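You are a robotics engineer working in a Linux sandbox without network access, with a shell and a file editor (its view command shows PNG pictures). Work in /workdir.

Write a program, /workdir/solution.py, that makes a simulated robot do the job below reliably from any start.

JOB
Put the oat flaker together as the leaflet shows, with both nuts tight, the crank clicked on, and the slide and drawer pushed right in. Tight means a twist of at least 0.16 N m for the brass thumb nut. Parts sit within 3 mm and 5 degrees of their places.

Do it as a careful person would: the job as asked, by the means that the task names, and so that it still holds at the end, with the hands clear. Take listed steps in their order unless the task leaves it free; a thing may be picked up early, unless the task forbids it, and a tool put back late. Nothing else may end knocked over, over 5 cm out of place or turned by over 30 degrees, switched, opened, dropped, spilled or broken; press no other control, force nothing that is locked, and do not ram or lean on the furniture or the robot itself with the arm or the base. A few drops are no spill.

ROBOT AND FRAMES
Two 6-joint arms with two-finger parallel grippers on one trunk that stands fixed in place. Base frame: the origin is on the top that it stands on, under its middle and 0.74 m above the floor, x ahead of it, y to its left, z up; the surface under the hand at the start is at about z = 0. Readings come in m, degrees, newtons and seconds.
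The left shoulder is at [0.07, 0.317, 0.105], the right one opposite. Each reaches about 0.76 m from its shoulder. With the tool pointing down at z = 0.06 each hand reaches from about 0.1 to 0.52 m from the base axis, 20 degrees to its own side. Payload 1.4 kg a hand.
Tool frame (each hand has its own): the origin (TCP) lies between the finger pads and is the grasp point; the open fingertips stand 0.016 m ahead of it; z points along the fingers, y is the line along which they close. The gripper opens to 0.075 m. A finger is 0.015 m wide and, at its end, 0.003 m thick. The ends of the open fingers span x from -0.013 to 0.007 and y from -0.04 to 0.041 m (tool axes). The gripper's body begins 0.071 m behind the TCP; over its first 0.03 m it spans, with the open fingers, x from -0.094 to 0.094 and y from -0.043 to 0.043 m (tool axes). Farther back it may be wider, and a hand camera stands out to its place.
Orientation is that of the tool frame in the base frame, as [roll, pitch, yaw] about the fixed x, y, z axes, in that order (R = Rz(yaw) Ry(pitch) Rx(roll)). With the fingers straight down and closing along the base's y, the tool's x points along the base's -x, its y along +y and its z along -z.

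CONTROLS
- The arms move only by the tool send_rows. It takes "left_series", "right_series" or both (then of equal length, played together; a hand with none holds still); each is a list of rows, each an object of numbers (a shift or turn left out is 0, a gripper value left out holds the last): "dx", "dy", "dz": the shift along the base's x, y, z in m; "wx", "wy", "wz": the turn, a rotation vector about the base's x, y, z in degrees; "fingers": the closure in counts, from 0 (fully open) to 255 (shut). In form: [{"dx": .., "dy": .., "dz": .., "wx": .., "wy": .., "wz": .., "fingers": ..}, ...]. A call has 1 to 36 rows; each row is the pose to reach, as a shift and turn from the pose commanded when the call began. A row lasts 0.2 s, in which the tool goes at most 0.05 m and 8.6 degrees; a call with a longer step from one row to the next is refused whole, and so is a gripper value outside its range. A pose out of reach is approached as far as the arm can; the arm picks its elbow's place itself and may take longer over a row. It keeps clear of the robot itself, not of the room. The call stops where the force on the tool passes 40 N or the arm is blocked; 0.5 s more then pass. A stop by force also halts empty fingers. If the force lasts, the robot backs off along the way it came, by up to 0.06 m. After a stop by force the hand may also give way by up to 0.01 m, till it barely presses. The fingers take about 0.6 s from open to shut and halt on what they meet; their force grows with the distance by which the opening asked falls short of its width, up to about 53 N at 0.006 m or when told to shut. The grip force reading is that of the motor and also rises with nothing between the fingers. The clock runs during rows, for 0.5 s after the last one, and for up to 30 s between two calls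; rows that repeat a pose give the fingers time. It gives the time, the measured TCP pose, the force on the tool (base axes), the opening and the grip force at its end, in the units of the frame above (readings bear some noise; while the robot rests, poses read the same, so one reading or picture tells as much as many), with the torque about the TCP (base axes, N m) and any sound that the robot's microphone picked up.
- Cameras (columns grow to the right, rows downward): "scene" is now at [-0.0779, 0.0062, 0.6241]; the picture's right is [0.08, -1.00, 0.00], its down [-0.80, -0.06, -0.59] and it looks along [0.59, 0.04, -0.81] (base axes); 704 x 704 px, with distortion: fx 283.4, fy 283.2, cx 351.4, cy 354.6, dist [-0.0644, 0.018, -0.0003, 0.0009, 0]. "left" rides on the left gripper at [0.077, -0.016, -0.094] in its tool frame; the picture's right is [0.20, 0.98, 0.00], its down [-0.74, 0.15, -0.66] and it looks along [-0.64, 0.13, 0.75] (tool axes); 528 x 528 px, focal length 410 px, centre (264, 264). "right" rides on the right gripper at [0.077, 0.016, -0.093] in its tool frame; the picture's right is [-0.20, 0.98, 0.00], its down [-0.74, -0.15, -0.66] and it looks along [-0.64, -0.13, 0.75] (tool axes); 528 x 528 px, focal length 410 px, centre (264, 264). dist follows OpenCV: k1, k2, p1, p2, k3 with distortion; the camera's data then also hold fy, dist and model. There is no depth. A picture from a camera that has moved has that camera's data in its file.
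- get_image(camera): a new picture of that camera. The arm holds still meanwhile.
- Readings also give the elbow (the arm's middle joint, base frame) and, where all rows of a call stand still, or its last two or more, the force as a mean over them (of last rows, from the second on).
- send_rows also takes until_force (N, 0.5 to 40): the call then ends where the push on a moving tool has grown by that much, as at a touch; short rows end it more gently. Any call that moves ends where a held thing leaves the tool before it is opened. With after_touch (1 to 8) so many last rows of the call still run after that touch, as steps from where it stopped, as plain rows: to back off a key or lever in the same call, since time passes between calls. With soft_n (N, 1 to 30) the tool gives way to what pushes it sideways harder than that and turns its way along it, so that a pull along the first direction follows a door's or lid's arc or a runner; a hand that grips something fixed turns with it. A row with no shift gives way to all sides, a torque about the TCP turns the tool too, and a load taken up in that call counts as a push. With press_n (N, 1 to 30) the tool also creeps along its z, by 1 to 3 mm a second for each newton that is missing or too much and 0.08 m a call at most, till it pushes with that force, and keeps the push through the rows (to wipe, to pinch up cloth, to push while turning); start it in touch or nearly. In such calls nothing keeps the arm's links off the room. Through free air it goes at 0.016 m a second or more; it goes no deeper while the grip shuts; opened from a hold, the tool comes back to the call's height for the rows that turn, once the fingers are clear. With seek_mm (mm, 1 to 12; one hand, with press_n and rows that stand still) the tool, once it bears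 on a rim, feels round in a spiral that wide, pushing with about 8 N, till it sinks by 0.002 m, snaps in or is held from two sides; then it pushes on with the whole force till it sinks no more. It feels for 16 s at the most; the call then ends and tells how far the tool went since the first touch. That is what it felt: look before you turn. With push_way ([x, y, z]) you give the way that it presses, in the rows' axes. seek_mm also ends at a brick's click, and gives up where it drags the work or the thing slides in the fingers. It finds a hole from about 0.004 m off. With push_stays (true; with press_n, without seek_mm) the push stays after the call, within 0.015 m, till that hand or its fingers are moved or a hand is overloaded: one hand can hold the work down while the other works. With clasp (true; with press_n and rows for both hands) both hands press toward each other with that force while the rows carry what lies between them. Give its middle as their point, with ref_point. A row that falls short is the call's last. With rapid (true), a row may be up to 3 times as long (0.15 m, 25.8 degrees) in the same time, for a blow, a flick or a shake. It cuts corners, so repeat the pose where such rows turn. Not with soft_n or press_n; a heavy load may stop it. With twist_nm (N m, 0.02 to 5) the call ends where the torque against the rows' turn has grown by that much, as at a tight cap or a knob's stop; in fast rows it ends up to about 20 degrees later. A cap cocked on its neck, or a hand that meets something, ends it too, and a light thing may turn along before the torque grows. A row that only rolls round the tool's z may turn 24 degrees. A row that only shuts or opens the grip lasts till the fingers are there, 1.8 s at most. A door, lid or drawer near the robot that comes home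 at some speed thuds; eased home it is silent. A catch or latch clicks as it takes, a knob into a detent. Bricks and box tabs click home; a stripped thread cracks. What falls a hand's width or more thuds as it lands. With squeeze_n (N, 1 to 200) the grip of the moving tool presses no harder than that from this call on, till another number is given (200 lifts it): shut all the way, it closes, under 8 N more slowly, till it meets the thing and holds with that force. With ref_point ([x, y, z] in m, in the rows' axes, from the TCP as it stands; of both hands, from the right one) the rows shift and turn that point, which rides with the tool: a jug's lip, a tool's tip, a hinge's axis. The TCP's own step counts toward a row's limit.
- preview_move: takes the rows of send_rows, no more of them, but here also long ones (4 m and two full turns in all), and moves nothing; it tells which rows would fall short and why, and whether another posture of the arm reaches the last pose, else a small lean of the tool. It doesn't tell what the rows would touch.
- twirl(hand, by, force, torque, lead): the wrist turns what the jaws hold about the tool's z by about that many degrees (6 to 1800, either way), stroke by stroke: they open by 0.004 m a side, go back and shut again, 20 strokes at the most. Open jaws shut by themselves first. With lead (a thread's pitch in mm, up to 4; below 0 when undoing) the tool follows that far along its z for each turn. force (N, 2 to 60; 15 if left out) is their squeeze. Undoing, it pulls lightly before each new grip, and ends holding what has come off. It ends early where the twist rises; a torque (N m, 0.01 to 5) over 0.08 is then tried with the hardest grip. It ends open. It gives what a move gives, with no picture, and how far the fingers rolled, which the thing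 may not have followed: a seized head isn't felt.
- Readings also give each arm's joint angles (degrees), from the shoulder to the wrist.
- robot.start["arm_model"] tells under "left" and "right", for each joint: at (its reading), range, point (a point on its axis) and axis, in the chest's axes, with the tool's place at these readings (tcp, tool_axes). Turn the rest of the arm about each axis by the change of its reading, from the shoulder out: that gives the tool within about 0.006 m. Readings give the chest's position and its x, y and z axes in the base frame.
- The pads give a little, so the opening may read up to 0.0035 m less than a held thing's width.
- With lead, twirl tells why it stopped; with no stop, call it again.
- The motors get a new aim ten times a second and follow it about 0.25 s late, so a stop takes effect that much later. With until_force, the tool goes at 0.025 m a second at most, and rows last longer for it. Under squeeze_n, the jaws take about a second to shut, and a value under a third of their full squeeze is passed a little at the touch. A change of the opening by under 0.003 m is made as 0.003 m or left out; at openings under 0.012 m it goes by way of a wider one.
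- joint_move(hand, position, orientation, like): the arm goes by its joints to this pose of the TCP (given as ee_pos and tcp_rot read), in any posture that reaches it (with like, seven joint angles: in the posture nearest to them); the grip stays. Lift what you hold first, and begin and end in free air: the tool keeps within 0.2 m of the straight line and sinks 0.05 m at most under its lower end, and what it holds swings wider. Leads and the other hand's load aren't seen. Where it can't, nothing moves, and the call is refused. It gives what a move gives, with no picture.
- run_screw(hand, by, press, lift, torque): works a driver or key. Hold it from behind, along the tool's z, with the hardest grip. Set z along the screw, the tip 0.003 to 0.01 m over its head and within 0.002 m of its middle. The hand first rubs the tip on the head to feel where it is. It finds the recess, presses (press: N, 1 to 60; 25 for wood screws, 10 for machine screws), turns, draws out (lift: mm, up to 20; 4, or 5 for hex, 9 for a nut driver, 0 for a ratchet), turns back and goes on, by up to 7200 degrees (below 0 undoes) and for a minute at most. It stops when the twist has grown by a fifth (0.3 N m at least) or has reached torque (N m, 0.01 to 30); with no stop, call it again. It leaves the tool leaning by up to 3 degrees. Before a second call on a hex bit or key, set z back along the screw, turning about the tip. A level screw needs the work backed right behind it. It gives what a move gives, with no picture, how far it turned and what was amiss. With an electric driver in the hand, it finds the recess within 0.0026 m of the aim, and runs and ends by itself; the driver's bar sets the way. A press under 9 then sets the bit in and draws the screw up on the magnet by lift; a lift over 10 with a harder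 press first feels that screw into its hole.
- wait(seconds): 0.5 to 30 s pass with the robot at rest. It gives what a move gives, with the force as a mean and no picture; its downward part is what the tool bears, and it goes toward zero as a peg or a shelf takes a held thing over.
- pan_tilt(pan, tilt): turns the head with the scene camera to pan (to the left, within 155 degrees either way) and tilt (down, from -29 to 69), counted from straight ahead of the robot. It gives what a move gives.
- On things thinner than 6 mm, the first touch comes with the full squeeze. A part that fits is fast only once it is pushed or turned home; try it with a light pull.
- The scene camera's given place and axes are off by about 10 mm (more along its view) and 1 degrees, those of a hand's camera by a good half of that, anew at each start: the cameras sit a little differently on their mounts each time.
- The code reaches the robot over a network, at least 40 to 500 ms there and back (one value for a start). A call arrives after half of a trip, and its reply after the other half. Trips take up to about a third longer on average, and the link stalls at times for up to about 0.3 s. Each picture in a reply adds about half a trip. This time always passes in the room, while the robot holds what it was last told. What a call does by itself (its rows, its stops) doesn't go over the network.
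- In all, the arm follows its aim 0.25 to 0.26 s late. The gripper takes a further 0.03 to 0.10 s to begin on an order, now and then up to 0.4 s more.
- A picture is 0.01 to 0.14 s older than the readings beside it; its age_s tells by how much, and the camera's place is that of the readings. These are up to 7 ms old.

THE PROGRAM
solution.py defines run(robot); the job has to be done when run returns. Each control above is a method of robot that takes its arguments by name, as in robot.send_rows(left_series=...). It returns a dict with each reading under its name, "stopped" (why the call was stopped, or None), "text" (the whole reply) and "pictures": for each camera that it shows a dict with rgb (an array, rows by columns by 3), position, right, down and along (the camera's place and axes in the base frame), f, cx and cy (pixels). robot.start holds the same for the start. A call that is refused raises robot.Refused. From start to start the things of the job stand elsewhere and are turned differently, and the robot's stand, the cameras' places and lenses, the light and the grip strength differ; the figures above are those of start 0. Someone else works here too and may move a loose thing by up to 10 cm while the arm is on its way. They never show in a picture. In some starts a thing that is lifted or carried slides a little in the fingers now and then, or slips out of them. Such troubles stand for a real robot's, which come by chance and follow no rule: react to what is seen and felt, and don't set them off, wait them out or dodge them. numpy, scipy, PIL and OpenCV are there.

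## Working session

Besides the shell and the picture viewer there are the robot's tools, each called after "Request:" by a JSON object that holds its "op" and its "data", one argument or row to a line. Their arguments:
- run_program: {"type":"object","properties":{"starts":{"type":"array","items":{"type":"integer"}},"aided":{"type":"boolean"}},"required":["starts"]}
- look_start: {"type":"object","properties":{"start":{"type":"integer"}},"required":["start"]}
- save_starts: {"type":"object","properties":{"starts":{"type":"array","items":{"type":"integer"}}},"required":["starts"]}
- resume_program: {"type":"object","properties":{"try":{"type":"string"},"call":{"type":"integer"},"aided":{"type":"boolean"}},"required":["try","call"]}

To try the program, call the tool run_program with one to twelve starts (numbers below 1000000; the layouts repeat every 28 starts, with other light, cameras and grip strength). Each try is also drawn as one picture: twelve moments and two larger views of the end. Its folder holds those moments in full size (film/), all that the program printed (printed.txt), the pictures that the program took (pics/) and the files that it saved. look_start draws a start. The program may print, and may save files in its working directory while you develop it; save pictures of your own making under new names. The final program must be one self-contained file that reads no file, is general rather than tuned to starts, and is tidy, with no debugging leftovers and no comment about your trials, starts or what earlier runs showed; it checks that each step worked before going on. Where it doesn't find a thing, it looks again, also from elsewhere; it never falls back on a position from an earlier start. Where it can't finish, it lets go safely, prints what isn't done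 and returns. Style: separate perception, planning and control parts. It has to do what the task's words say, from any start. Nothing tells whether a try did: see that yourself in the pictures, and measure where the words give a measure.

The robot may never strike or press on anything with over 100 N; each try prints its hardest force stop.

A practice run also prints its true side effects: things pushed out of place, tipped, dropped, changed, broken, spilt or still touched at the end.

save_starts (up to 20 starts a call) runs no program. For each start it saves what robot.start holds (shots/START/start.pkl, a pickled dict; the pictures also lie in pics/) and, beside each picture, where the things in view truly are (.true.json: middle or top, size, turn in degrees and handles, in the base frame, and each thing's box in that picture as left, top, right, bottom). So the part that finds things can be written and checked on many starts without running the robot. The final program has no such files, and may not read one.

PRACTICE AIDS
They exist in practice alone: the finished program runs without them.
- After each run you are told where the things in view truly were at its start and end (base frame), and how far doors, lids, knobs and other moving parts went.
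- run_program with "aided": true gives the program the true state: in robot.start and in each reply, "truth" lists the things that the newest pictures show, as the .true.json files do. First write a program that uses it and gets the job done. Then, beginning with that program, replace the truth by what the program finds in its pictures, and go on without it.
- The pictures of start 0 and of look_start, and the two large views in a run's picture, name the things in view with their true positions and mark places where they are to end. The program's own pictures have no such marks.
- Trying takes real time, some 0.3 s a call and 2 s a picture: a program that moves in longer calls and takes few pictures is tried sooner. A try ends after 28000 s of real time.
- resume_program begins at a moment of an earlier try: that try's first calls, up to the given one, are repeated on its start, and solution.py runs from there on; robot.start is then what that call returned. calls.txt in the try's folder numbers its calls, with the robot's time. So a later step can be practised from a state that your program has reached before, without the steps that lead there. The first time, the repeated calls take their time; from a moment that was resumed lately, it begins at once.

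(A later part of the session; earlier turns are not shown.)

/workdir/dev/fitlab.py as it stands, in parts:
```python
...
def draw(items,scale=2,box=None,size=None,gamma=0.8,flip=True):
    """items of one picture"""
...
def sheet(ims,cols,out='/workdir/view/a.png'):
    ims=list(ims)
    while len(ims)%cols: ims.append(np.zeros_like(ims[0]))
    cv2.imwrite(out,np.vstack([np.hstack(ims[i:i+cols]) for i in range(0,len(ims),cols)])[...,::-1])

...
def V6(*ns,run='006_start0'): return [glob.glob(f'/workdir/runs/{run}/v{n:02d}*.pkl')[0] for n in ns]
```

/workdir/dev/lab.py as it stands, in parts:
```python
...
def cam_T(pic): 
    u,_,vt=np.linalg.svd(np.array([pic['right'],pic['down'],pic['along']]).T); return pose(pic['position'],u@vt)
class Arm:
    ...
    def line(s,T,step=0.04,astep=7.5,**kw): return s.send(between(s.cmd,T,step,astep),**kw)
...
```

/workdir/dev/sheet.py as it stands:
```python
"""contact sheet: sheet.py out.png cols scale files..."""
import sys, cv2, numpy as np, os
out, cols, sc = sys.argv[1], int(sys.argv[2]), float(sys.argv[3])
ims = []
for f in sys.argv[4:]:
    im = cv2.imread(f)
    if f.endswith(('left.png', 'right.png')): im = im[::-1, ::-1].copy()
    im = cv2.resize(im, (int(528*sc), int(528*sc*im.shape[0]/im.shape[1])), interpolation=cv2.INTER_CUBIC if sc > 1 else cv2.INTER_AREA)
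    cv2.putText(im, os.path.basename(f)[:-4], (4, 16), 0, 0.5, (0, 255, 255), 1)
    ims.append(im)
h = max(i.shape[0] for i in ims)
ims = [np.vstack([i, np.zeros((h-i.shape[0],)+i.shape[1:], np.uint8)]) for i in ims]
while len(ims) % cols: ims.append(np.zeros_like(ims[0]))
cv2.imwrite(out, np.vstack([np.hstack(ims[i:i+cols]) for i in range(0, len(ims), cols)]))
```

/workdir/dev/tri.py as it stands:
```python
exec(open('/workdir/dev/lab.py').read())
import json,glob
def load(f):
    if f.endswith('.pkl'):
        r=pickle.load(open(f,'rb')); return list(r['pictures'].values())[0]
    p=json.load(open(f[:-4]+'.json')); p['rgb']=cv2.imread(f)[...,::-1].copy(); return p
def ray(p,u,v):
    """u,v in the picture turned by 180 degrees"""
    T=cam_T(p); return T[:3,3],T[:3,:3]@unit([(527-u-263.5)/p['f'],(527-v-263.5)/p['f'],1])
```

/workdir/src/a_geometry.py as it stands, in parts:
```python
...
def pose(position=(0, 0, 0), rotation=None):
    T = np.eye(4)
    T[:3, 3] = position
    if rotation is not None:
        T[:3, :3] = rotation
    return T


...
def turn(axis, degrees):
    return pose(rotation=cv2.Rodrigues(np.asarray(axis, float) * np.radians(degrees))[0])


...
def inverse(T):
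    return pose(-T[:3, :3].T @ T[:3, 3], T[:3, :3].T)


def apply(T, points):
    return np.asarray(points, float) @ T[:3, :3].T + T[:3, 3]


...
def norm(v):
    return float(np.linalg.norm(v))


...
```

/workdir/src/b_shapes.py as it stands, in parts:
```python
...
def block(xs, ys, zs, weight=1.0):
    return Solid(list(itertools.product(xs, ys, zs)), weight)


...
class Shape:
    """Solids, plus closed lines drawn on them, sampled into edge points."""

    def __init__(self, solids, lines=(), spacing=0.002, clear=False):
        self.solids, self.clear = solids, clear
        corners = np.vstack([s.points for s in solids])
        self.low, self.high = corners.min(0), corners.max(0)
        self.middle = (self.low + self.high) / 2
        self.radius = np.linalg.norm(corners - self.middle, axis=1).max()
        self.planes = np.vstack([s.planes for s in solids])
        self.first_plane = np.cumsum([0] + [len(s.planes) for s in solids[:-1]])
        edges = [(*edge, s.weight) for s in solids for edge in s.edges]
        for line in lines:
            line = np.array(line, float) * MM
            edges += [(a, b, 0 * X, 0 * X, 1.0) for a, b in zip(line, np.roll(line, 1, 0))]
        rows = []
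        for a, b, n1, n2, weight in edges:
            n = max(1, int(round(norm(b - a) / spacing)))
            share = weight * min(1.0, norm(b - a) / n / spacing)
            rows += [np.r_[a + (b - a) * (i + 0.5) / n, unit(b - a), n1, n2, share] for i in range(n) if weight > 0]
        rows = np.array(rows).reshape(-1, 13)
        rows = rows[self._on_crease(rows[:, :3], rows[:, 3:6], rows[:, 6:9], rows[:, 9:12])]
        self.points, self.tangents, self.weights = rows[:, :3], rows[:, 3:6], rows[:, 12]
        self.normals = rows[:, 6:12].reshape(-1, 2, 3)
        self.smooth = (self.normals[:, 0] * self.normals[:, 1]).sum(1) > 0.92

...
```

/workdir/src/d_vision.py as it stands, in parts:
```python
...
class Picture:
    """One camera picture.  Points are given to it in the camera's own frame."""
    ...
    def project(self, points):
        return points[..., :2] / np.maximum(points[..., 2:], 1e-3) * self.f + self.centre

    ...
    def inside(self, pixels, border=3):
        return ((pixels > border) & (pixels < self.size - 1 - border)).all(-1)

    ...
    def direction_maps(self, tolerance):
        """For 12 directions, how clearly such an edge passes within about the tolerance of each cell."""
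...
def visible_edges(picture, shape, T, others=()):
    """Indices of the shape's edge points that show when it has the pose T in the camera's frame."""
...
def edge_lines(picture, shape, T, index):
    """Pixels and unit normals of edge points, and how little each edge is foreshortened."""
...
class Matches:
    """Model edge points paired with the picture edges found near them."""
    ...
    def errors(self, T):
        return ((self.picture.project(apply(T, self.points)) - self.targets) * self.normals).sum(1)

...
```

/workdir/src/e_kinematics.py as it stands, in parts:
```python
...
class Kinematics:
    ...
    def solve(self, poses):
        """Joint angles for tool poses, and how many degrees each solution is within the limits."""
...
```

Request:
{"op": "run_program", "data": {
  "starts": [2]
}}

```text
start 2: the program ran to its end; ended at 74 s after 90 calls; force stops 0; side effects: none; picture: runs/007_start2/film.png
truly, at the start (base frame, m): bronze bush middle [0.253, 0.35, 0.011], turned 179.0 degrees; bronze bush middle [0.375, 0.101, 0.011], turned 162.0 degrees; bronze bush middle [0.543, -0.052, 0.011], turned 138.0 degrees; bronze bush middle [0.332, 0.191, 0.011], turned -159.0 degrees; long roller middle [0.447, 0.164, 0.024], turned -175.0 degrees; short roller middle [0.509, 0.175, 0.024], turned 5.0 degrees; clear guard middle [0.144, 0.173, 0.035], turned -67.0 degrees; bearing clamp middle [0.472, 0.325, 0.012], turned -74.0 degrees; clear guard middle [0.189, 0.191, 0.035], turned -67.0 degrees; bearing clamp middle [0.398, 0.438, 0.012], turned 29.0 degrees; oat hopper middle [0.548, -0.17, 0.056], turned 90.0 degrees; feed slide middle [0.223, -0.275, 0.009], turned 95.0 degrees; hopper lid middle [0.524, -0.327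, 0.02], turned -76.0 degrees; flake drawer middle [0.387, -0.501, 0.029], turned 70.0 degrees; brass thumb nut middle [0.212, -0.052, 0.008], turned -133.0 degrees; brass thumb nut middle [0.232, -0.185, 0.008], turned 75.0 degrees
truly, at the end (base frame, m): bronze bush middle [0.253, 0.35, 0.011], turned 179.0 degrees; bronze bush middle [0.375, 0.101, 0.011], turned 162.0 degrees; bronze bush middle [0.543, -0.052, 0.011], turned 138.0 degrees; bronze bush middle [0.332, 0.191, 0.011], turned -159.0 degrees; long roller middle [0.447, 0.164, 0.024], turned -175.0 degrees; short roller middle [0.509, 0.175, 0.024], turned 5.0 degrees; clear guard middle [0.144, 0.173, 0.035], turned -67.0 degrees; bearing clamp middle [0.472, 0.325, 0.012], turned -74.0 degrees; clear guard middle [0.189, 0.191, 0.035], turned -67.0 degrees; bearing clamp middle [0.398, 0.438, 0.012], turned 29.0 degrees; oat hopper middle [0.548, -0.17, 0.056], turned 90.0 degrees; feed slide middle [0.223, -0.275, 0.009], turned 95.0 degrees; hopper lid middle [0.524, -0.327, 0.02], turned -76.0 degrees; flake drawer middle [0.387, -0.501, 0.029], turned 70.0 degrees; brass thumb nut middle [0.212, -0.052, 0.008], turned -133.0 degrees; brass thumb nut middle [0.232, -0.185, 0.008], turned 75.0 degrees
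] [-40.5   8.5  82.1  65.5  71.3 -36.5]
1 [ 0. -6.  0.] [-0.7 -7.6 -0.1 -0.3 -0.  -0.1] [ 0.2  0.2 -0.2] [-40.5   8.4  82.2  65.5  71.3 -36.5]
1 [ 0. -4.  0.] [ 0.  -6.9  0.  -0.2 -0.  -0. ] [ 0.7 -1.2  0.4] [-40.3   8.5  82.1  65.6  71.2 -36.4]
1 [ 0. -2.  0.] [ 0.9 -4.  -1.3  0.1  0.1  0. ] [ 1.7 -2.4  1.9] [-39.9   8.3  82.5  65.4  71.3 -36. ]
1 [0. 0. 0.] [ 1.3 -2.6 -0.9  0.2  0.1 -0. ] [ 0.6 -1.7  1.7] [-39.7   8.3  82.5  65.4  71.3 -35.7]
2 [0. 0. 2.] [ 0.6 -1.5 -1.   0.3  0.2  0.1] [ 2.  -2.2  0.3] [-39.7   8.2  82.6  65.7  71.2 -35.7]
2 [0. 0. 4.] [ 0.2 -1.  -1.1  0.4  0.3  0. ] [ 0.2  0.6 -0.8] [-39.7   8.1  82.6  65.8  71.2 -35.7]
2 [0. 0. 6.] [-0.4 -0.7  0.8  0.4  0.4 -0.1] [-0.2  0.1 -0.9] [-39.7   8.1  82.2  66.3  71.3 -35.6]
2 [0. 0. 8.] [ 0.  -0.5  3.8  0.3  0.2 -0. ] [-2.8  0.7 -3.2] [-39.6   8.1  81.5  66.7  71.3 -35.6]
2 [ 0.  0. 10.] [-0.4 -0.8  7.4  0.3  0.1 -0.1] [ 0.8 -0.2  0.8] [-39.7   8.2  80.6  67.4  71.3 -35.6]
2 [0. 0. 8.] [-0.9 -0.8  6.4  0.3  0.2 -0.1] [ 2.8 -1.8  3. ] [-39.7   8.2  80.9  67.3  71.3 -35.6]
2 [0. 0. 6.] [-0.7 -0.8  5.9  0.3  0.2 -0. ] [ 2.1 -1.4  0.6] [-39.7   8.2  81.   67.3  71.2 -35.7]
2 [0. 0. 4.] [-0.6 -1.   4.1  0.3  0.2 -0.1] [ 1.4 -1.6  1.8] [-39.7   8.1  81.5  66.8  71.3 -35.6]
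2 [0. 0. 2.] [ 0.3 -0.8  2.   0.3  0.2 -0. ] [ 1.4 -2.8  1.6] [-39.6   8.1  81.9  66.3  71.3 -35.6]
2 [0. 0. 0.] [-0.2 -1.  -0.8  0.4  0.4 -0.1] [ 1.9 -2.2  2.5] [-39.7   8.1  82.5  65.9  71.3 -35.6]
2 [ 0.  0. -2.] [-0.2 -1.2 -3.6  0.5  0.4 -0. ] [ 2.4 -2.   0.4] [-39.7   8.1  83.2  65.3  71.2 -35.7]
2 [ 0.  0. -4.] [-0.2 -0.6 -5.9  0.5  0.4 -0. ] [ 1.8 -3.4  1.2] [-39.7   7.9  84.   64.8  71.3 -35.6]
2 [ 0.  0. -6.] [-0.2 -0.8 -8.2  0.5  0.5 -0. ] [ 1.3 -2.   1.6] [-39.6   7.9  84.5  64.3  71.3 -35.6]
2 [ 0.  0. -8.] [ 0.  -1.  -9.8  0.5  0.4 -0. ] [ 1.9 -2.3  1.8] [-39.7   7.8  85.   63.9  71.2 -35.6]
2 [  0.   0. -10.] [  0.1  -1.3 -11.8   0.5   0.4  -0. ] [ 2.6 -2.3  2.1] [-39.7   7.8  85.5  63.4  71.2 -35.7]
2 [ 0.  0. -8.] [  0.2  -1.1 -11.7   0.5   0.4  -0. ] [ 0.1  0.5 -0.3] [-39.7   7.8  85.5  63.4  71.3 -35.6]
2 [ 0.  0. -6.] [ -0.2  -0.9 -10.8   0.4   0.3  -0.1] [ 1.6 -0.1 -0.4] [-39.7   7.6  85.5  63.4  71.3 -35.6]
2 [ 0.  0. -4.] [-1.1 -0.8 -9.8  0.6  0.5 -0.1] [-0.8  2.1 -3.2] [-39.8   7.7  85.1  64.   71.2 -35.7]
2 [ 0.  0. -2.] [-1.  -0.7 -7.   0.4  0.3 -0.1] [-0.3 -0.1 -1. ] [-39.7   7.6  84.6  64.3  71.2 -35.7]
2 [0. 0. 0.] [ 0.  -1.  -2.7  0.2 -0.   0. ] [ 0.2 -0.2 -2.2] [-39.7   7.6  83.7  64.8  71.3 -35.6]
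```

```bash
cd /workdir; D=$(ls -d runs/* | tail -1); cat $D/printed.txt | tr -s ' '; python3 dev/sheet.py view/a.png 4 0.7 $D/v0[1-46]*.png $D/v0[79]*.png $D/v12*.png
```

```text
0 0.075 0.0 2.2
50 0.06 0.1 3.5
100 0.046 0.1 4.7
150 0.031 0.1 5.9
200 0.0161 0.1 7.1
255 0.0 42.7 8.3
0 0.075 0.1 12.1
50 0.06 0.2 13.3
100 0.046 0.1 14.5
150 0.031 0.1 15.8
200 0.0161 0.0 17.0
255 0.0 42.4 18.2
err [-3. 5.3 -0.5 -0.1732 0.0002 -0.2 ] [-2.4 3.5 -3.9]
0 [2. 0. 0.] [ 0. 2.9 -0.8 -0.2 0. -0.2] [-0.8 1.9 -1.4] [-39. 6.9 84.2 64.6 71.9 -34.9]
0 [4. 0. 0.] [ 1.2 3.2 -0.6 -0.2 0. -0.1] [-2. 1.9 -1.7] [-38.8 7. 83.9 64.7 71.9 -34.8]
0 [6. 0. 0.] [ 3.7 1.5 -0.6 -0.2 -0.1 -0. ] [-1.8 2. -2.5] [-38.8 7.7 83.2 64.7 71.8 -34.9]
0 [8. 0. 0.] [ 6. 0.6 -0.8 -0.3 -0.1 -0.1] [-3.7 2.5 -2.3] [-38.7 8.1 82.8 64.6 71.9 -34.7]
0 [10. 0. 0.] [ 6.4 1.3 -1.4 -0.1 -0. 0. ] [-1.5 1.1 -0.9] [-38.6 8.2 82.7 64.7 71.9 -34.7]
0 [8. 0. 0.] [ 6.4 0.8 -0.3 -0.2 -0.1 -0. ] [-0.9 1.5 -1.1] [-38.6 8.2 82.5 64.8 71.9 -34.7]
0 [6. 0. 0.] [ 6. 0. -0.4 -0.2 -0.1 -0.1] [-0.7 0.2 -0.2] [-38.8 8.3 82.5 64.8 71.9 -34.8]
0 [4. 0. 0.] [ 5.6 -0.5 -0.3 -0.2 -0.1 -0.2] [ 1.1 -0.5 -0.3] [-38.9 8.3 82.5 64.8 71.9 -34.8]
0 [2. 0. 0.] [ 4.8 -1.6 -0.4 -0.3 -0.1 -0.2] [ 1.6 -0.6 0.5] [-39.1 8.3 82.5 64.8 71.8 -35. ]
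0 [0. 0. 0.] [ 3.3 -0.9 -0.8 -0.1 0. -0.1] [ 3.4 -1.6 2.3] [-39.2 8.1 82.8 64.9 71.7 -35.1]
0 [-2. 0. 0.] [ 0.8 -0.3 -1.4 0. 0.2 -0.2] [ 1.8 -1.6 1.7] [-39.3 7.7 83.3 65.1 71.7 -35.2]
0 [-4. 0. 0.] [-2. -1.1 -1.5 -0.1 0.1 -0.2] [ 4. -1.5 1.7] [-39.8 7.2 83.9 64.9 71.6 -35.6]
0 [-6. 0. 0.] [-3.9 -2.1 -0.9 -0.1 0.1 -0.2] [ 2.1 -1.9 1.1] [-40.1 7.1 83.8 65.2 71.4 -35.9]
0 [-8. 0. 0.] [-5.7 -2.4 -1.6 -0.1 0.1 -0.2] [ 2. -1.6 1.3] [-40.3 6.8 84.3 65.1 71.3 -36.2]
0 [-10. 0. 0.] [-8.1 -1.5 -1.6 -0.1 0.1 -0.2] [ 1.9 -0.2 0.8] [-40.5 6.3 84.9 65.1 71.3 -36.3]
0 [-8. 0. 0.] [-7.4 -0.8 -1.8 -0.1 0.2 -0.1] [-0.7 0. -1.8] [-40.3 6.4 84.8 65.1 71.4 -36.2]
0 [-6. 0. 0.] [-7. -0.2 -1.5 0. 0.2 0. ] [-1.4 0.4 -1.5] [-40.2 6.5 84.7 65.3 71.3 -36.3]
0 [-4. 0. 0.] [-6. 1.1 -1.7 0.1 0.2 -0.1] [-2.2 1.3 -2.6] [-40. 6.5 84.7 65.1 71.3 -35.9]
0 [-2. 0. 0.] [-5.1 1.1 -1. 0. 0.1 0. ] [-1.8 1.2 -1.1] [-39.9 6.5 84.5 65.1 71.4 -35.9]
0 [0. 0. 0.] [-4.2 1.8 -1.4 0.2 0.1 -0. ] [-1.6 1.7 -1.3] [-39.7 6.6 84.5 65.1 71.3 -35.7]
1 [0. 2. 0.] [-2.9 2.1 -0.2 0.1 -0.1 0.1] [-0.3 -0.6 0.6] [-39.6 6.7 84.2 65.1 71.3 -35.6]
1 [0. 4. 0.] [-1.6 3.9 -0.1 0.2 -0.1 0.1] [-0.4 -1. 0.9] [-39.2 6.7 84.2 65.1 71.3 -35.3]
1 [0. 6. 0.] [-0.6 5.6 0.1 0.3 -0.1 0.2] [ 0.8 -2.3 2.2] [-38.9 6.6 84.2 65.1 71.4 -35. ]
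1 [0. 8. 0.] [-0.2 7.7 -1.2 0.4 0.1 0.1] [ 1.8 -2.2 1.5] [-38.6 6.6 84.5 65. 71.5 -34.7]
1 [ 0. 10. 0.] [ 0.6 9.3 -1.8 0.5 0.2 0.2] [ 1.6 -2.8 2.1] [-38.3 6.6 84.6 64.9 71.6 -34.4]
1 [0. 8. 0.] [ 0.3 8.9 -1.9 0.5 0.2 0.1] [0.3 0.1 0.4] [-38.4 6.6 84.7 64.9 71.6 -34.4]
1 [0. 6. 0.] [-0.2 7.5 -1.9 0.5 0.2 -0. ] [ 0.1 1.2 -0.4] [-38.6 6.7 84.5 64.9 71.6 -34.6]
1 [0. 4. 0.] [-0.6 7. -1.9 0.4 0.2 -0.1] [-0.7 1.6 -1.6] [-38.7 6.6 84.6 64.9 71.6 -34.6]
1 [0. 2. 0.] [-1.2 5.5 -1.5 0.3 0.2 -0.1] [ 0. 0.7 -0.6] [-38.9 6.7 84.4 65. 71.6 -34.8]
1 [0. 0. 0.] [-0.4 2.7 -0.7 0.1 -0. -0.1] [-0.9 1.3 -1.1] [-39.2 7. 84. 64.9 71.6 -35. ]
1 [ 0. -2. 0.] [-0.1 -0.2 -0.8 -0.1 0. -0.2] [-1.4 1.7 -2.1] [-39.5 7.4 83.6 64.9 71.6 -35.3]
1 [ 0. -4. 0.] [-0.7 -3.7 -0.9 -0.2 0. -0.3] [-3.4 3.3 -3.5] [-39.9 7.7 83.2 65. 71.5 -35.7]
1 [ 0. -6. 0.] [-1.2 -5. -0.3 -0.2 -0.1 -0.3] [-3.1 3.2 -3.4] [-40.2 7.8 83. 65.2 71.4 -35.9]
1 [ 0. -8. 0.] [-1.1 -6.4 -0.3 -0.3 0. -0.2] [ 0.2 2.7 -1.3] [-40.3 8.1 82.6 65.3 71.4 -36.2]
1 [ 0. -10. 0.] [-0.7 -8.6 0. -0.3 -0.1 -0.3] [-1.1 1.9 -2. ] [-40.6 8.4 82.2 65.4 71.2 -36.4]
1 [ 0. -8. 0.] [-0.8 -8.2 0. -0.3 0. -0.2] [-0.8 1. -0.6] [-40.5 8.5 82.1 65.5 71.3 -36.5]
1 [ 0. -6. 0.] [-0.7 -7.6 -0.1 -0.3 -0. -0.1] [ 0.2 0.2 -0.2] [-40.5 8.4 82.2 65.5 71.3 -36.5]
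1 [ 0. -4. 0.] [ 0. -6.9 0. -0.2 -0. -0. ] [ 0.7 -1.2 0.4] [-40.3 8.5 82.1 65.6 71.2 -36.4]
1 [ 0. -2. 0.] [ 0.9 -4. -1.3 0.1 0.1 0. ] [ 1.7 -2.4 1.9] [-39.9 8.3 82.5 65.4 71.3 -36. ]
1 [0. 0. 0.] [ 1.3 -2.6 -0.9 0.2 0.1 -0. ] [ 0.6 -1.7 1.7] [-39.7 8.3 82.5 65.4 71.3 -35.7]
2 [0. 0. 2.] [ 0.6 -1.5 -1. 0.3 0.2 0.1] [ 2. -2.2 0.3] [-39.7 8.2 82.6 65.7 71.2 -35.7]
2 [0. 0. 4.] [ 0.2 -1. -1.1 0.4 0.3 0. ] [ 0.2 0.6 -0.8] [-39.7 8.1 82.6 65.8 71.2 -35.7]
2 [0. 0. 6.] [-0.4 -0.7 0.8 0.4 0.4 -0.1] [-0.2 0.1 -0.9] [-39.7 8.1 82.2 66.3 71.3 -35.6]
2 [0. 0. 8.] [ 0. -0.5 3.8 0.3 0.2 -0. ] [-2.8 0.7 -3.2] [-39.6 8.1 81.5 66.7 71.3 -35.6]
2 [ 0. 0. 10.] [-0.4 -0.8 7.4 0.3 0.1 -0.1] [ 0.8 -0.2 0.8] [-39.7 8.2 80.6 67.4 71.3 -35.6]
2 [0. 0. 8.] [-0.9 -0.8 6.4 0.3 0.2 -0.1] [ 2.8 -1.8 3. ] [-39.7 8.2 80.9 67.3 71.3 -35.6]
2 [0. 0. 6.] [-0.7 -0.8 5.9 0.3 0.2 -0. ] [ 2.1 -1.4 0.6] [-39.7 8.2 81. 67.3 71.2 -35.7]
2 [0. 0. 4.] [-0.6 -1. 4.1 0.3 0.2 -0.1] [ 1.4 -1.6 1.8] [-39.7 8.1 81.5 66.8 71.3 -35.6]
2 [0. 0. 2.] [ 0.3 -0.8 2. 0.3 0.2 -0. ] [ 1.4 -2.8 1.6] [-39.6 8.1 81.9 66.3 71.3 -35.6]
2 [0. 0. 0.] [-0.2 -1. -0.8 0.4 0.4 -0.1] [ 1.9 -2.2 2.5] [-39.7 8.1 82.5 65.9 71.3 -35.6]
2 [ 0. 0. -2.] [-0.2 -1.2 -3.6 0.5 0.4 -0. ] [ 2.4 -2. 0.4] [-39.7 8.1 83.2 65.3 71.2 -35.7]
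2 [ 0. 0. -4.] [-0.2 -0.6 -5.9 0.5 0.4 -0. ] [ 1.8 -3.4 1.2] [-39.7 7.9 84. 64.8 71.3 -35.6]
2 [ 0. 0. -6.] [-0.2 -0.8 -8.2 0.5 0.5 -0. ] [ 1.3 -2. 1.6] [-39.6 7.9 84.5 64.3 71.3 -35.6]
2 [ 0. 0. -8.] [ 0. -1. -9.8 0.5 0.4 -0. ] [ 1.9 -2.3 1.8] [-39.7 7.8 85. 63.9 71.2 -35.6]
2 [ 0. 0. -10.] [ 0.1 -1.3 -11.8 0.5 0.4 -0. ] [ 2.6 -2.3 2.1] [-39.7 7.8 85.5 63.4 71.2 -35.7]
2 [ 0. 0. -8.] [ 0.2 -1.1 -11.7 0.5 0.4 -0. ] [ 0.1 0.5 -0.3] [-39.7 7.8 85.5 63.4 71.3 -35.6]
2 [ 0. 0. -6.] [ -0.2 -0.9 -10.8 0.4 0.3 -0.1] [ 1.6 -0.1 -0.4] [-39.7 7.6 85.5 63.4 71.3 -35.6]
2 [ 0. 0. -4.] [-1.1 -0.8 -9.8 0.6 0.5 -0.1] [-0.8 2.1 -3.2] [-39.8 7.7 85.1 64. 71.2 -35.7]
2 [ 0. 0. -2.] [-1. -0.7 -7. 0.4 0.3 -0.1] [-0.3 -0.1 -1. ] [-39.7 7.6 84.6 64.3 71.2 -35.7]
2 [0. 0. 0.] [ 0. -1. -2.7 0.2 -0. 0. ] [ 0.2 -0.2 -2.2] [-39.7 7.6 83.7 64.8 71.3 -35.6]
```

View /workdir/view/a.png

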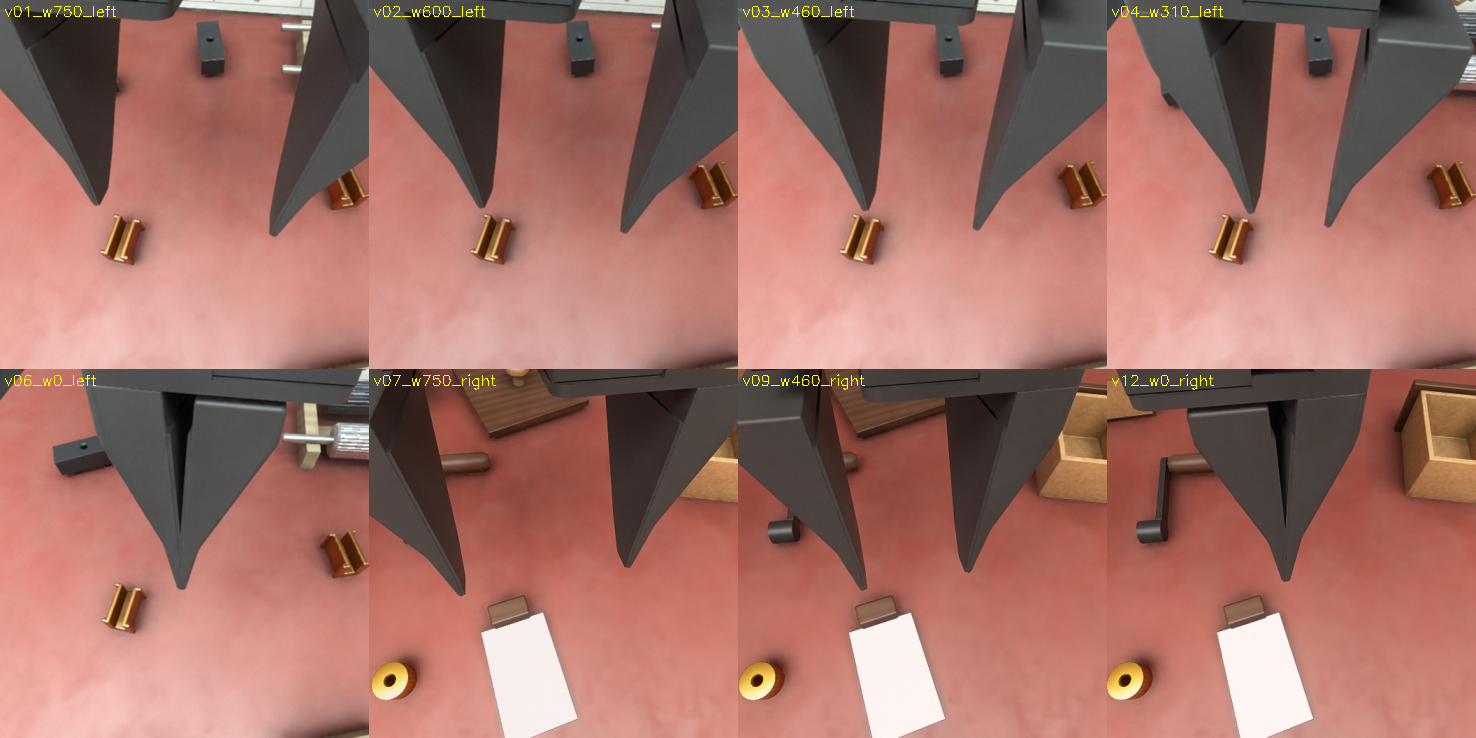

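```bash
cd /workdir && cat > /tmp/t.py <<'EOF'
exec(open('/workdir/dev/fitlab.py').read())
from scipy.optimize import least_squares
# silhouette polyline of the +y finger (mm): far top, far low, tip far, tip near inner, tip near outer, knee, top outer
def tool_cam(d,side):
    Tt=pose(d[side+'_ee_pos'],Rotation.from_euler('xyz',d[side+'_tcp_rot'],degrees=True).as_matrix())
    return inverse(Tt)@cam_T(d['pictures'][side])
d=pickle.load(open('shots/2/start.pkl','rb'))
ims=[]
for f in V6(1,4,7,10,run='007_start2'):
    im=load(f)['rgb'][::-1,::-1]; ims.append(cv2.resize((255*(im[150:360,90:440]/255)**.7).astype(np.uint8),None,fx=2.5,fy=2.5,interpolation=cv2.INTER_CUBIC))
sheet(ims,2)
EOF
python3 /tmp/t.py
```

```text
(no output)
```

View /workdir/view/a.png

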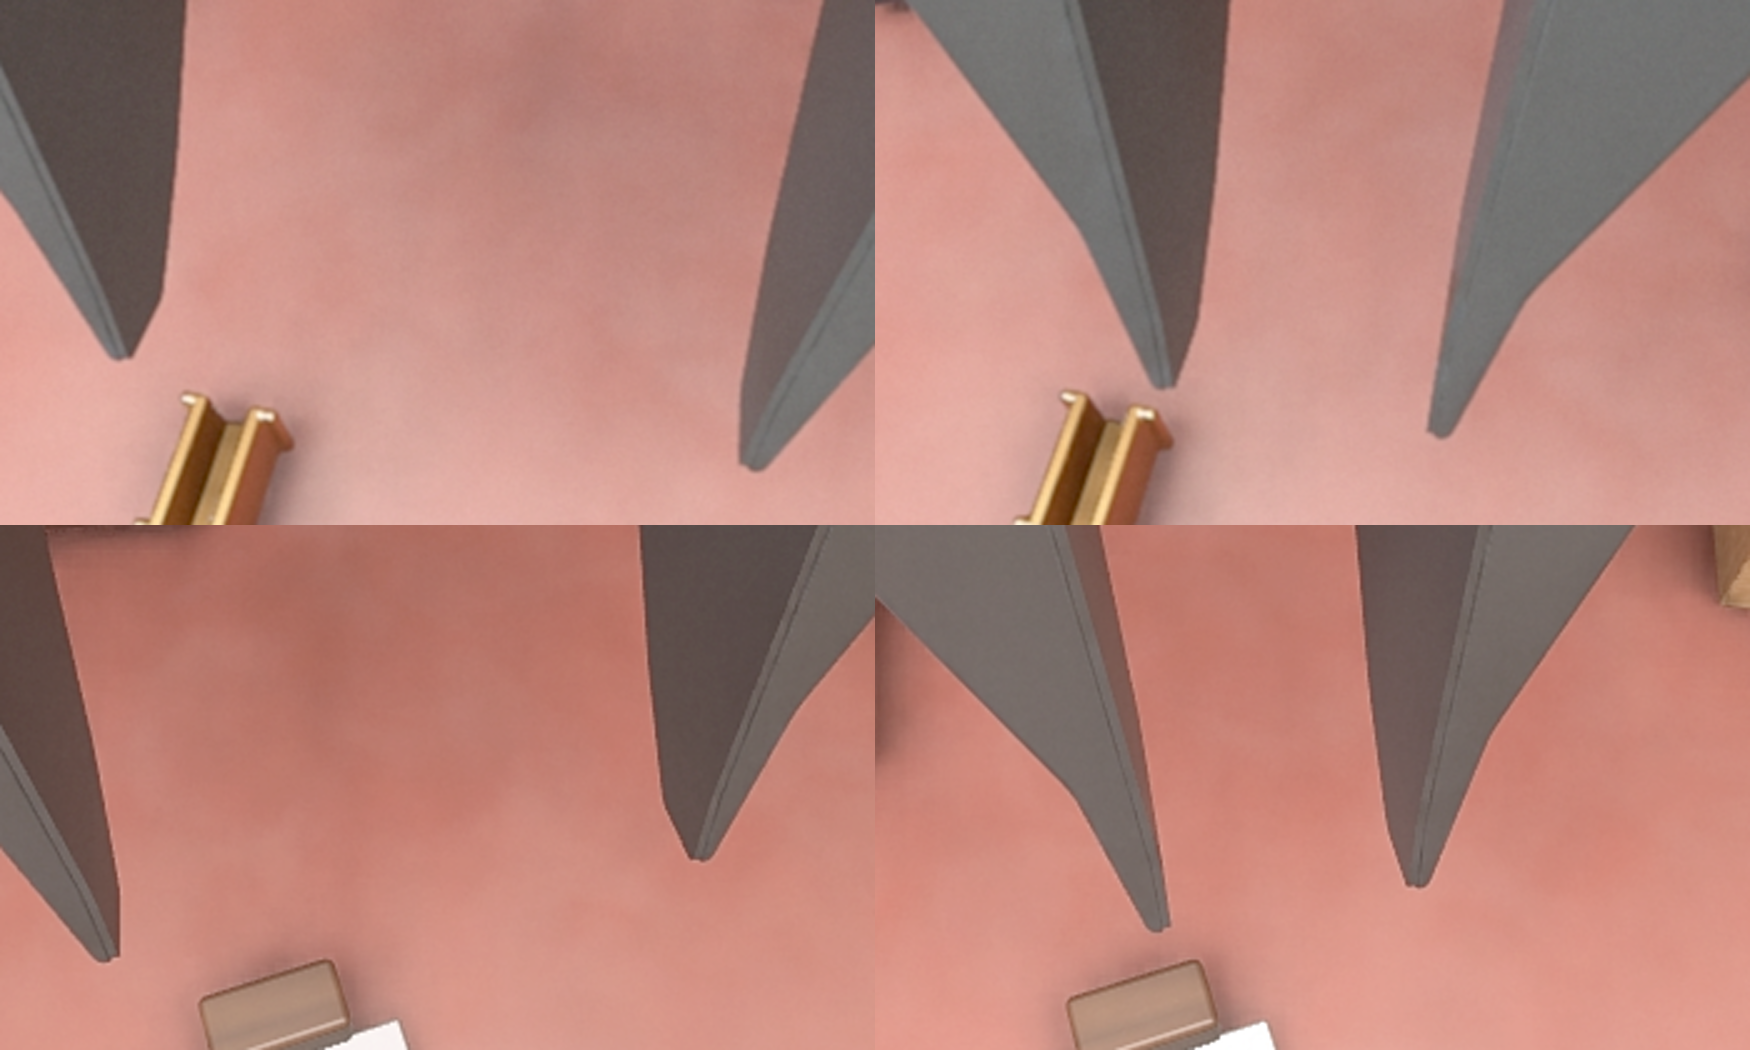

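```bash
cd /workdir && python3 - <<'EOF'
s=open('src/b_shapes.py').read()
s=s.replace("zip(line, np.roll(line, 1, 0))]","zip(line, line[1:])]").replace("plus closed lines drawn","plus lines drawn")
open('src/b_shapes.py','w').write(s)
s=open('dev/fitlab.py').read()
s+='''
def tool_cam(d,side):
    Tt=pose(d[side+'_ee_pos'],Rotation.from_euler('xyz',d[side+'_tcp_rot'],degrees=True).as_matrix())
    return inverse(Tt)@cam_T(d['pictures'][side])
'''
open('dev/fitlab.py','w').write(s)
EOF
cat > /tmp/t.py <<'EOF'
exec(open('/workdir/dev/fitlab.py').read())
P=np.array([(-52,2.5,-45),(-33,1.5,-18),(-9,0,16),(5,0,16),(5,2.7,16),(8,7,-4),(14,24,-50)],float)
def shape(P,w):
    return Shape([block((0,1),(0,1),(-200,-199),0)],[(P+[0,w*500,0])*[1,s,1] for s in (1,-1)],spacing=0.001)
G=[]
for s in range(28):
    d=pickle.load(open(f'shots/{s}/start.pkl','rb'))
    for side in ('left','right'):
        v=[(Picture(d['pictures'][side]),0.075)]
        if s==2:
            for f in glob.glob(f'runs/007_start2/v*{side}.pkl'):
                w=int(f.split('_w')[1].split('_')[0])/1e4
                if .02<w<.07: v.append((Picture(load(f)),w))
        G.append(dict(v=v,T0=inverse(tool_cam(d,side)),x=np.zeros(6),n=(s,side)))
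sp=np.array([.005,.005,.005,.6,.6,.6])
def TT(g,x): return pose(x[:3])@turn(x[3:],1)@g['T0']
rng=np.random.default_rng(0)
for it in range(9):
    shs={w:shape(P,w) for w in (.075,.06,.046,.031)}
    for g in G:
        if it in (0,3):
            pic=g['v'][0][0]; sh=shs[.075]; best=None
            pts=apply(g['T0'],sh.points)
            mp=pic.direction_maps(6)
            for k in range(1500):
                x=rng.normal(0,1.3*sp*[1,1,1,0,0,0]) ; T=TT(g,x)
                px,n,_=edge_lines(pic,sh,T,np.arange(0,len(sh.points),3)); ins=pic.inside(px); c=np.round(px[ins]/2).astype(int)
                sc=mp[np.round(np.arctan2(n[ins,1],n[ins,0])*12/np.pi).astype(int)%12,c[:,1],c[:,0]].mean()
                if best is None or sc>best[0]: best=(sc,x)
            g['x']=best[1]; pic._maps={}
        f=Fit(lambda x:[(p,shs[w],TT(g,x),()) for p,w in g['v']],sp,g['x'],reaches=(8,5,4) if it<4 else (3,2)); g['x']=f.x; g['s']=f.supports[0]
    # shape update (Schur)
    reach=6 if it<5 else 2; H=np.eye(21)*.3; b=np.zeros(21)
    for g in G:
        if g['s']<np.median([h['s'] for h in G])*.7: continue
        Js=[];Jp=[];E=[];W=[]
        for p,w in g['v']:
            sh=shs[w]; T=TT(g,g['x']); idx=visible_edges(p,sh,T); m=Matches(p,sh,T,(),reach); e=m.errors(T)
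            q=sh.points[idx]*1000; sg=np.sign(q[:,1]); q=q*np.c_[sg*0+1,sg,sg*0+1]-[0,w*500,0]
            t=np.stack([np.clip((q-a)@(c-a)/((c-a)@(c-a)),0,1) for a,c in zip(P,P[1:])],1)
            dd=np.stack([np.linalg.norm(q-a-t[:,[i]]*(c-a),axis=1) for i,(a,c) in enumerate(zip(P,P[1:]))],1); k=dd.argmin(1); tk=t[np.arange(len(k)),k]
            base=m.points.copy(); J3=[]
            for ax in range(3):
                dv=np.zeros((len(k),3)); dv[:,ax]=1e-5*(sg if ax==1 else 1); m.points=base+dv; J3.append((m.errors(T)-e)/.01)
            m.points=base; J3=np.stack(J3,1); J=np.zeros((len(k),7,3)); J[np.arange(len(k)),k]=J3*(1-tk)[:,None]; J[np.arange(len(k)),k+1]+=J3*tk[:,None]
            Js.append(J.reshape(-1,21)); Jp.append(np.stack([(m.errors(TT(g,g['x']+1e-3*dd_))-e)/1e-3 for dd_ in np.diag(sp)],1)); E.append(e); W.append(m.share*m.quality/(1+(e/(.4*reach))**2)**2)
        Js,Jp,e,w=np.vstack(Js),np.vstack(Jp),np.concatenate(E),np.concatenate(W)
        A=np.linalg.inv(Jp.T@(Jp*w[:,None])+np.eye(6)); B=Js.T@(Jp*w[:,None])
        H+=Js.T@(Js*w[:,None])-B@A@B.T; b+=Js.T@(w*e)-B@A@(Jp.T@(w*e)+g['x']/sp)
    for i in (2,20): H[i,i]+=1e5
    P=P-np.linalg.solve(H,b).reshape(7,3)
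    print(it,np.round(np.percentile([g['s'] for g in G],[0,10,50]),2))
print(np.round(P,2).tolist())
for side in ('left','right'):
    xs=np.array([g['x'] for g in G if g['n'][1]==side])*[1e3,1e3,1e3,1,1,1]; print(xs.mean(0),xs.std(0),np.abs(xs).max(0))
G.sort(key=lambda g:g['s']); sh=shape(P,.075)
sheet([draw([(g['v'][0][0],sh,TT(g,g['x']),())],box=(60,100,420),size=500) for g in G[:2]+G[30:31]],3)
EOF
python3 /tmp/t.py
```

```text
0 [0.41 0.65 0.71]
1 [0.67 0.71 0.74]
2 [0.73 0.76 0.79]
3 [0.47 0.76 0.8 ]
4 [0.47 0.77 0.82]
5 [0.47 0.78 0.83]
6 [0.48 0.79 0.84]
7 [0.49 0.79 0.84]
8 [0.48 0.8  0.84]
[[-58.42, 2.78, -45.0], [-17.61, 0.07, 0.64], [-5.48, 0.09, 14.26], [0.83, 0.16, 15.35], [-0.05, 6.1, 15.83], [6.41, 7.63, -13.28], [6.32, 23.06, -50.0]]
[-0.1744 -0.5198 -0.282  -0.0915  0.0109  0.0213] [3.697  2.8686 8.5346 0.3677 0.3882 0.374 ] [ 7.7523  7.7302 20.2922  0.749   0.7976  0.8342]
[-0.3245 -0.0862  0.3294  0.1145  0.0752 -0.1275] [3.5745 3.6137 6.3048 0.3215 0.3077 0.3071] [ 8.4583  8.7612 16.3279  0.5933  0.6789  0.7605]
```

View /workdir/view/a.png

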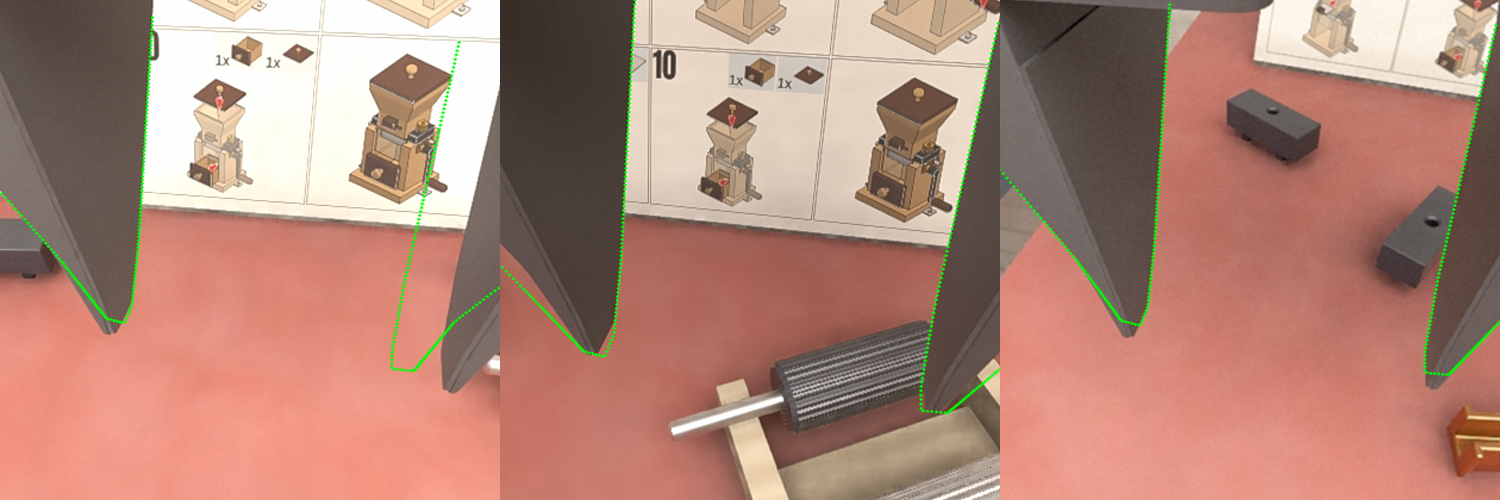

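```bash
cd /workdir && cat > /tmp/u.py <<'EOF'
exec(open('/workdir/dev/fitlab.py').read())
from scipy.optimize import least_squares
d=pickle.load(open('shots/2/start.pkl','rb'))
# point ids: 0 far,1 inner,2 outer,3 knee
obs=[('left',75,1,[(1,132,356),(2,114,358),(0,163,298)]),('left',75,-1,[(1,741,463),(2,762,469),(0,742,385)]),
('left',31,1,[(1,300,386),(2,285,388),(0,323,318),(3,207,232)]),('left',31,-1,[(1,553,431),(2,574,436),(3,650,300)]),
('right',75,1,[(1,119,431),(2,100,436),(0,120,362)]),('right',75,-1,[(1,693,333),(2,711,334),(0,664,275),(3,797,182)]),
('right',31,1,[(1,295,401),(2,277,405),(3,202,272)]),('right',31,-1,[(1,531,360),(2,550,361),(0,513,305),(3,616,210)])]
pic=Picture(d['pictures']['left']); sp=np.array([.004,.004,.008,.5,.5,.5])
def res(x):
    P=x[12:].reshape(4,3); r=[x[:6],x[6:12]]
    for side,w,sg,L in obs:
        c=x[:6]*sp if side=='left' else x[6:12]*sp
        T=pose(c[:3])@turn(c[3:],1)@inverse(tool_cam(d,side))
        for i,u,v in L: r.append(pic.project(apply(T,(P[i]+[0,w/2,0])*[1,sg,1]*MM))-(527-np.array([90+u/2.5,150+v/2.5])))
    return np.concatenate(r)
s=least_squares(res,np.r_[np.zeros(12),-9,0,16,5,0,16,5,2.7,16,8,7,-4]); print(s.x[:6]*sp,s.x[6:12]*sp,s.x[12:].reshape(4,3),np.abs(s.fun).max())
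EOF
python3 /tmp/u.py
```

```text
[-0.0009 -0.0027 -0.0057 -0.1989  0.1671 -0.2363] [ 0.0041  0.0019  0.003   0.2039  0.0511 -0.0679] [[ -5.1856  -0.0288  13.1485]
 [  5.35     0.0619  13.2043]
 [  5.4833   2.4522  13.6669]
 [  5.7038   7.414  -13.1496]] 1.930118590165705
```

```bash
cd /workdir && sed -i 's/^P=np.array(.*/P=np.array([(-58.4,2.8,-45),(-17.6,0.1,0.6),(-5.3,0,13.8),(5.35,0.06,13.8),(5.5,2.5,14.2),(6,7.5,-13.2),(6.3,23,-50)],float)/; s/^sp=np.array.*/sp=np.array([.004,.004,.008,.5,.5,.5])/; s/reach=6 if it<5 else 2/reach=3 if it<5 else 2/; s/range(1500)/range(2500)/' /tmp/t.py && python3 /tmp/t.py
```

```text
0 [0.84 0.88 0.91]
1 [0.85 0.89 0.93]
2 [0.85 0.89 0.93]
3 [0.85 0.89 0.93]
4 [0.85 0.89 0.93]
5 [0.85 0.89 0.93]
6 [0.85 0.89 0.93]
7 [0.85 0.89 0.93]
8 [0.85 0.89 0.93]
[[-58.39, 2.86, -45.0], [-17.14, 0.05, 0.65], [-4.71, 0.06, 14.41], [5.63, 0.05, 14.45], [6.34, 2.68, 14.8], [6.48, 7.55, -12.83], [6.63, 22.92, -50.0]]
[-0.4794 -0.1233 -0.8036 -0.1075  0.0157 -0.0258] [3.6312 2.7511 9.3067 0.3498 0.4183 0.3732] [ 7.4671  7.7149 20.4075  0.7406  0.8219  0.785 ]
[-0.1026  0.067   0.5775  0.0956  0.0183 -0.0818] [3.5052 3.6576 6.3031 0.3285 0.2978 0.3044] [ 8.3886  8.7141 16.544   0.5727  0.6966  0.7063]
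```

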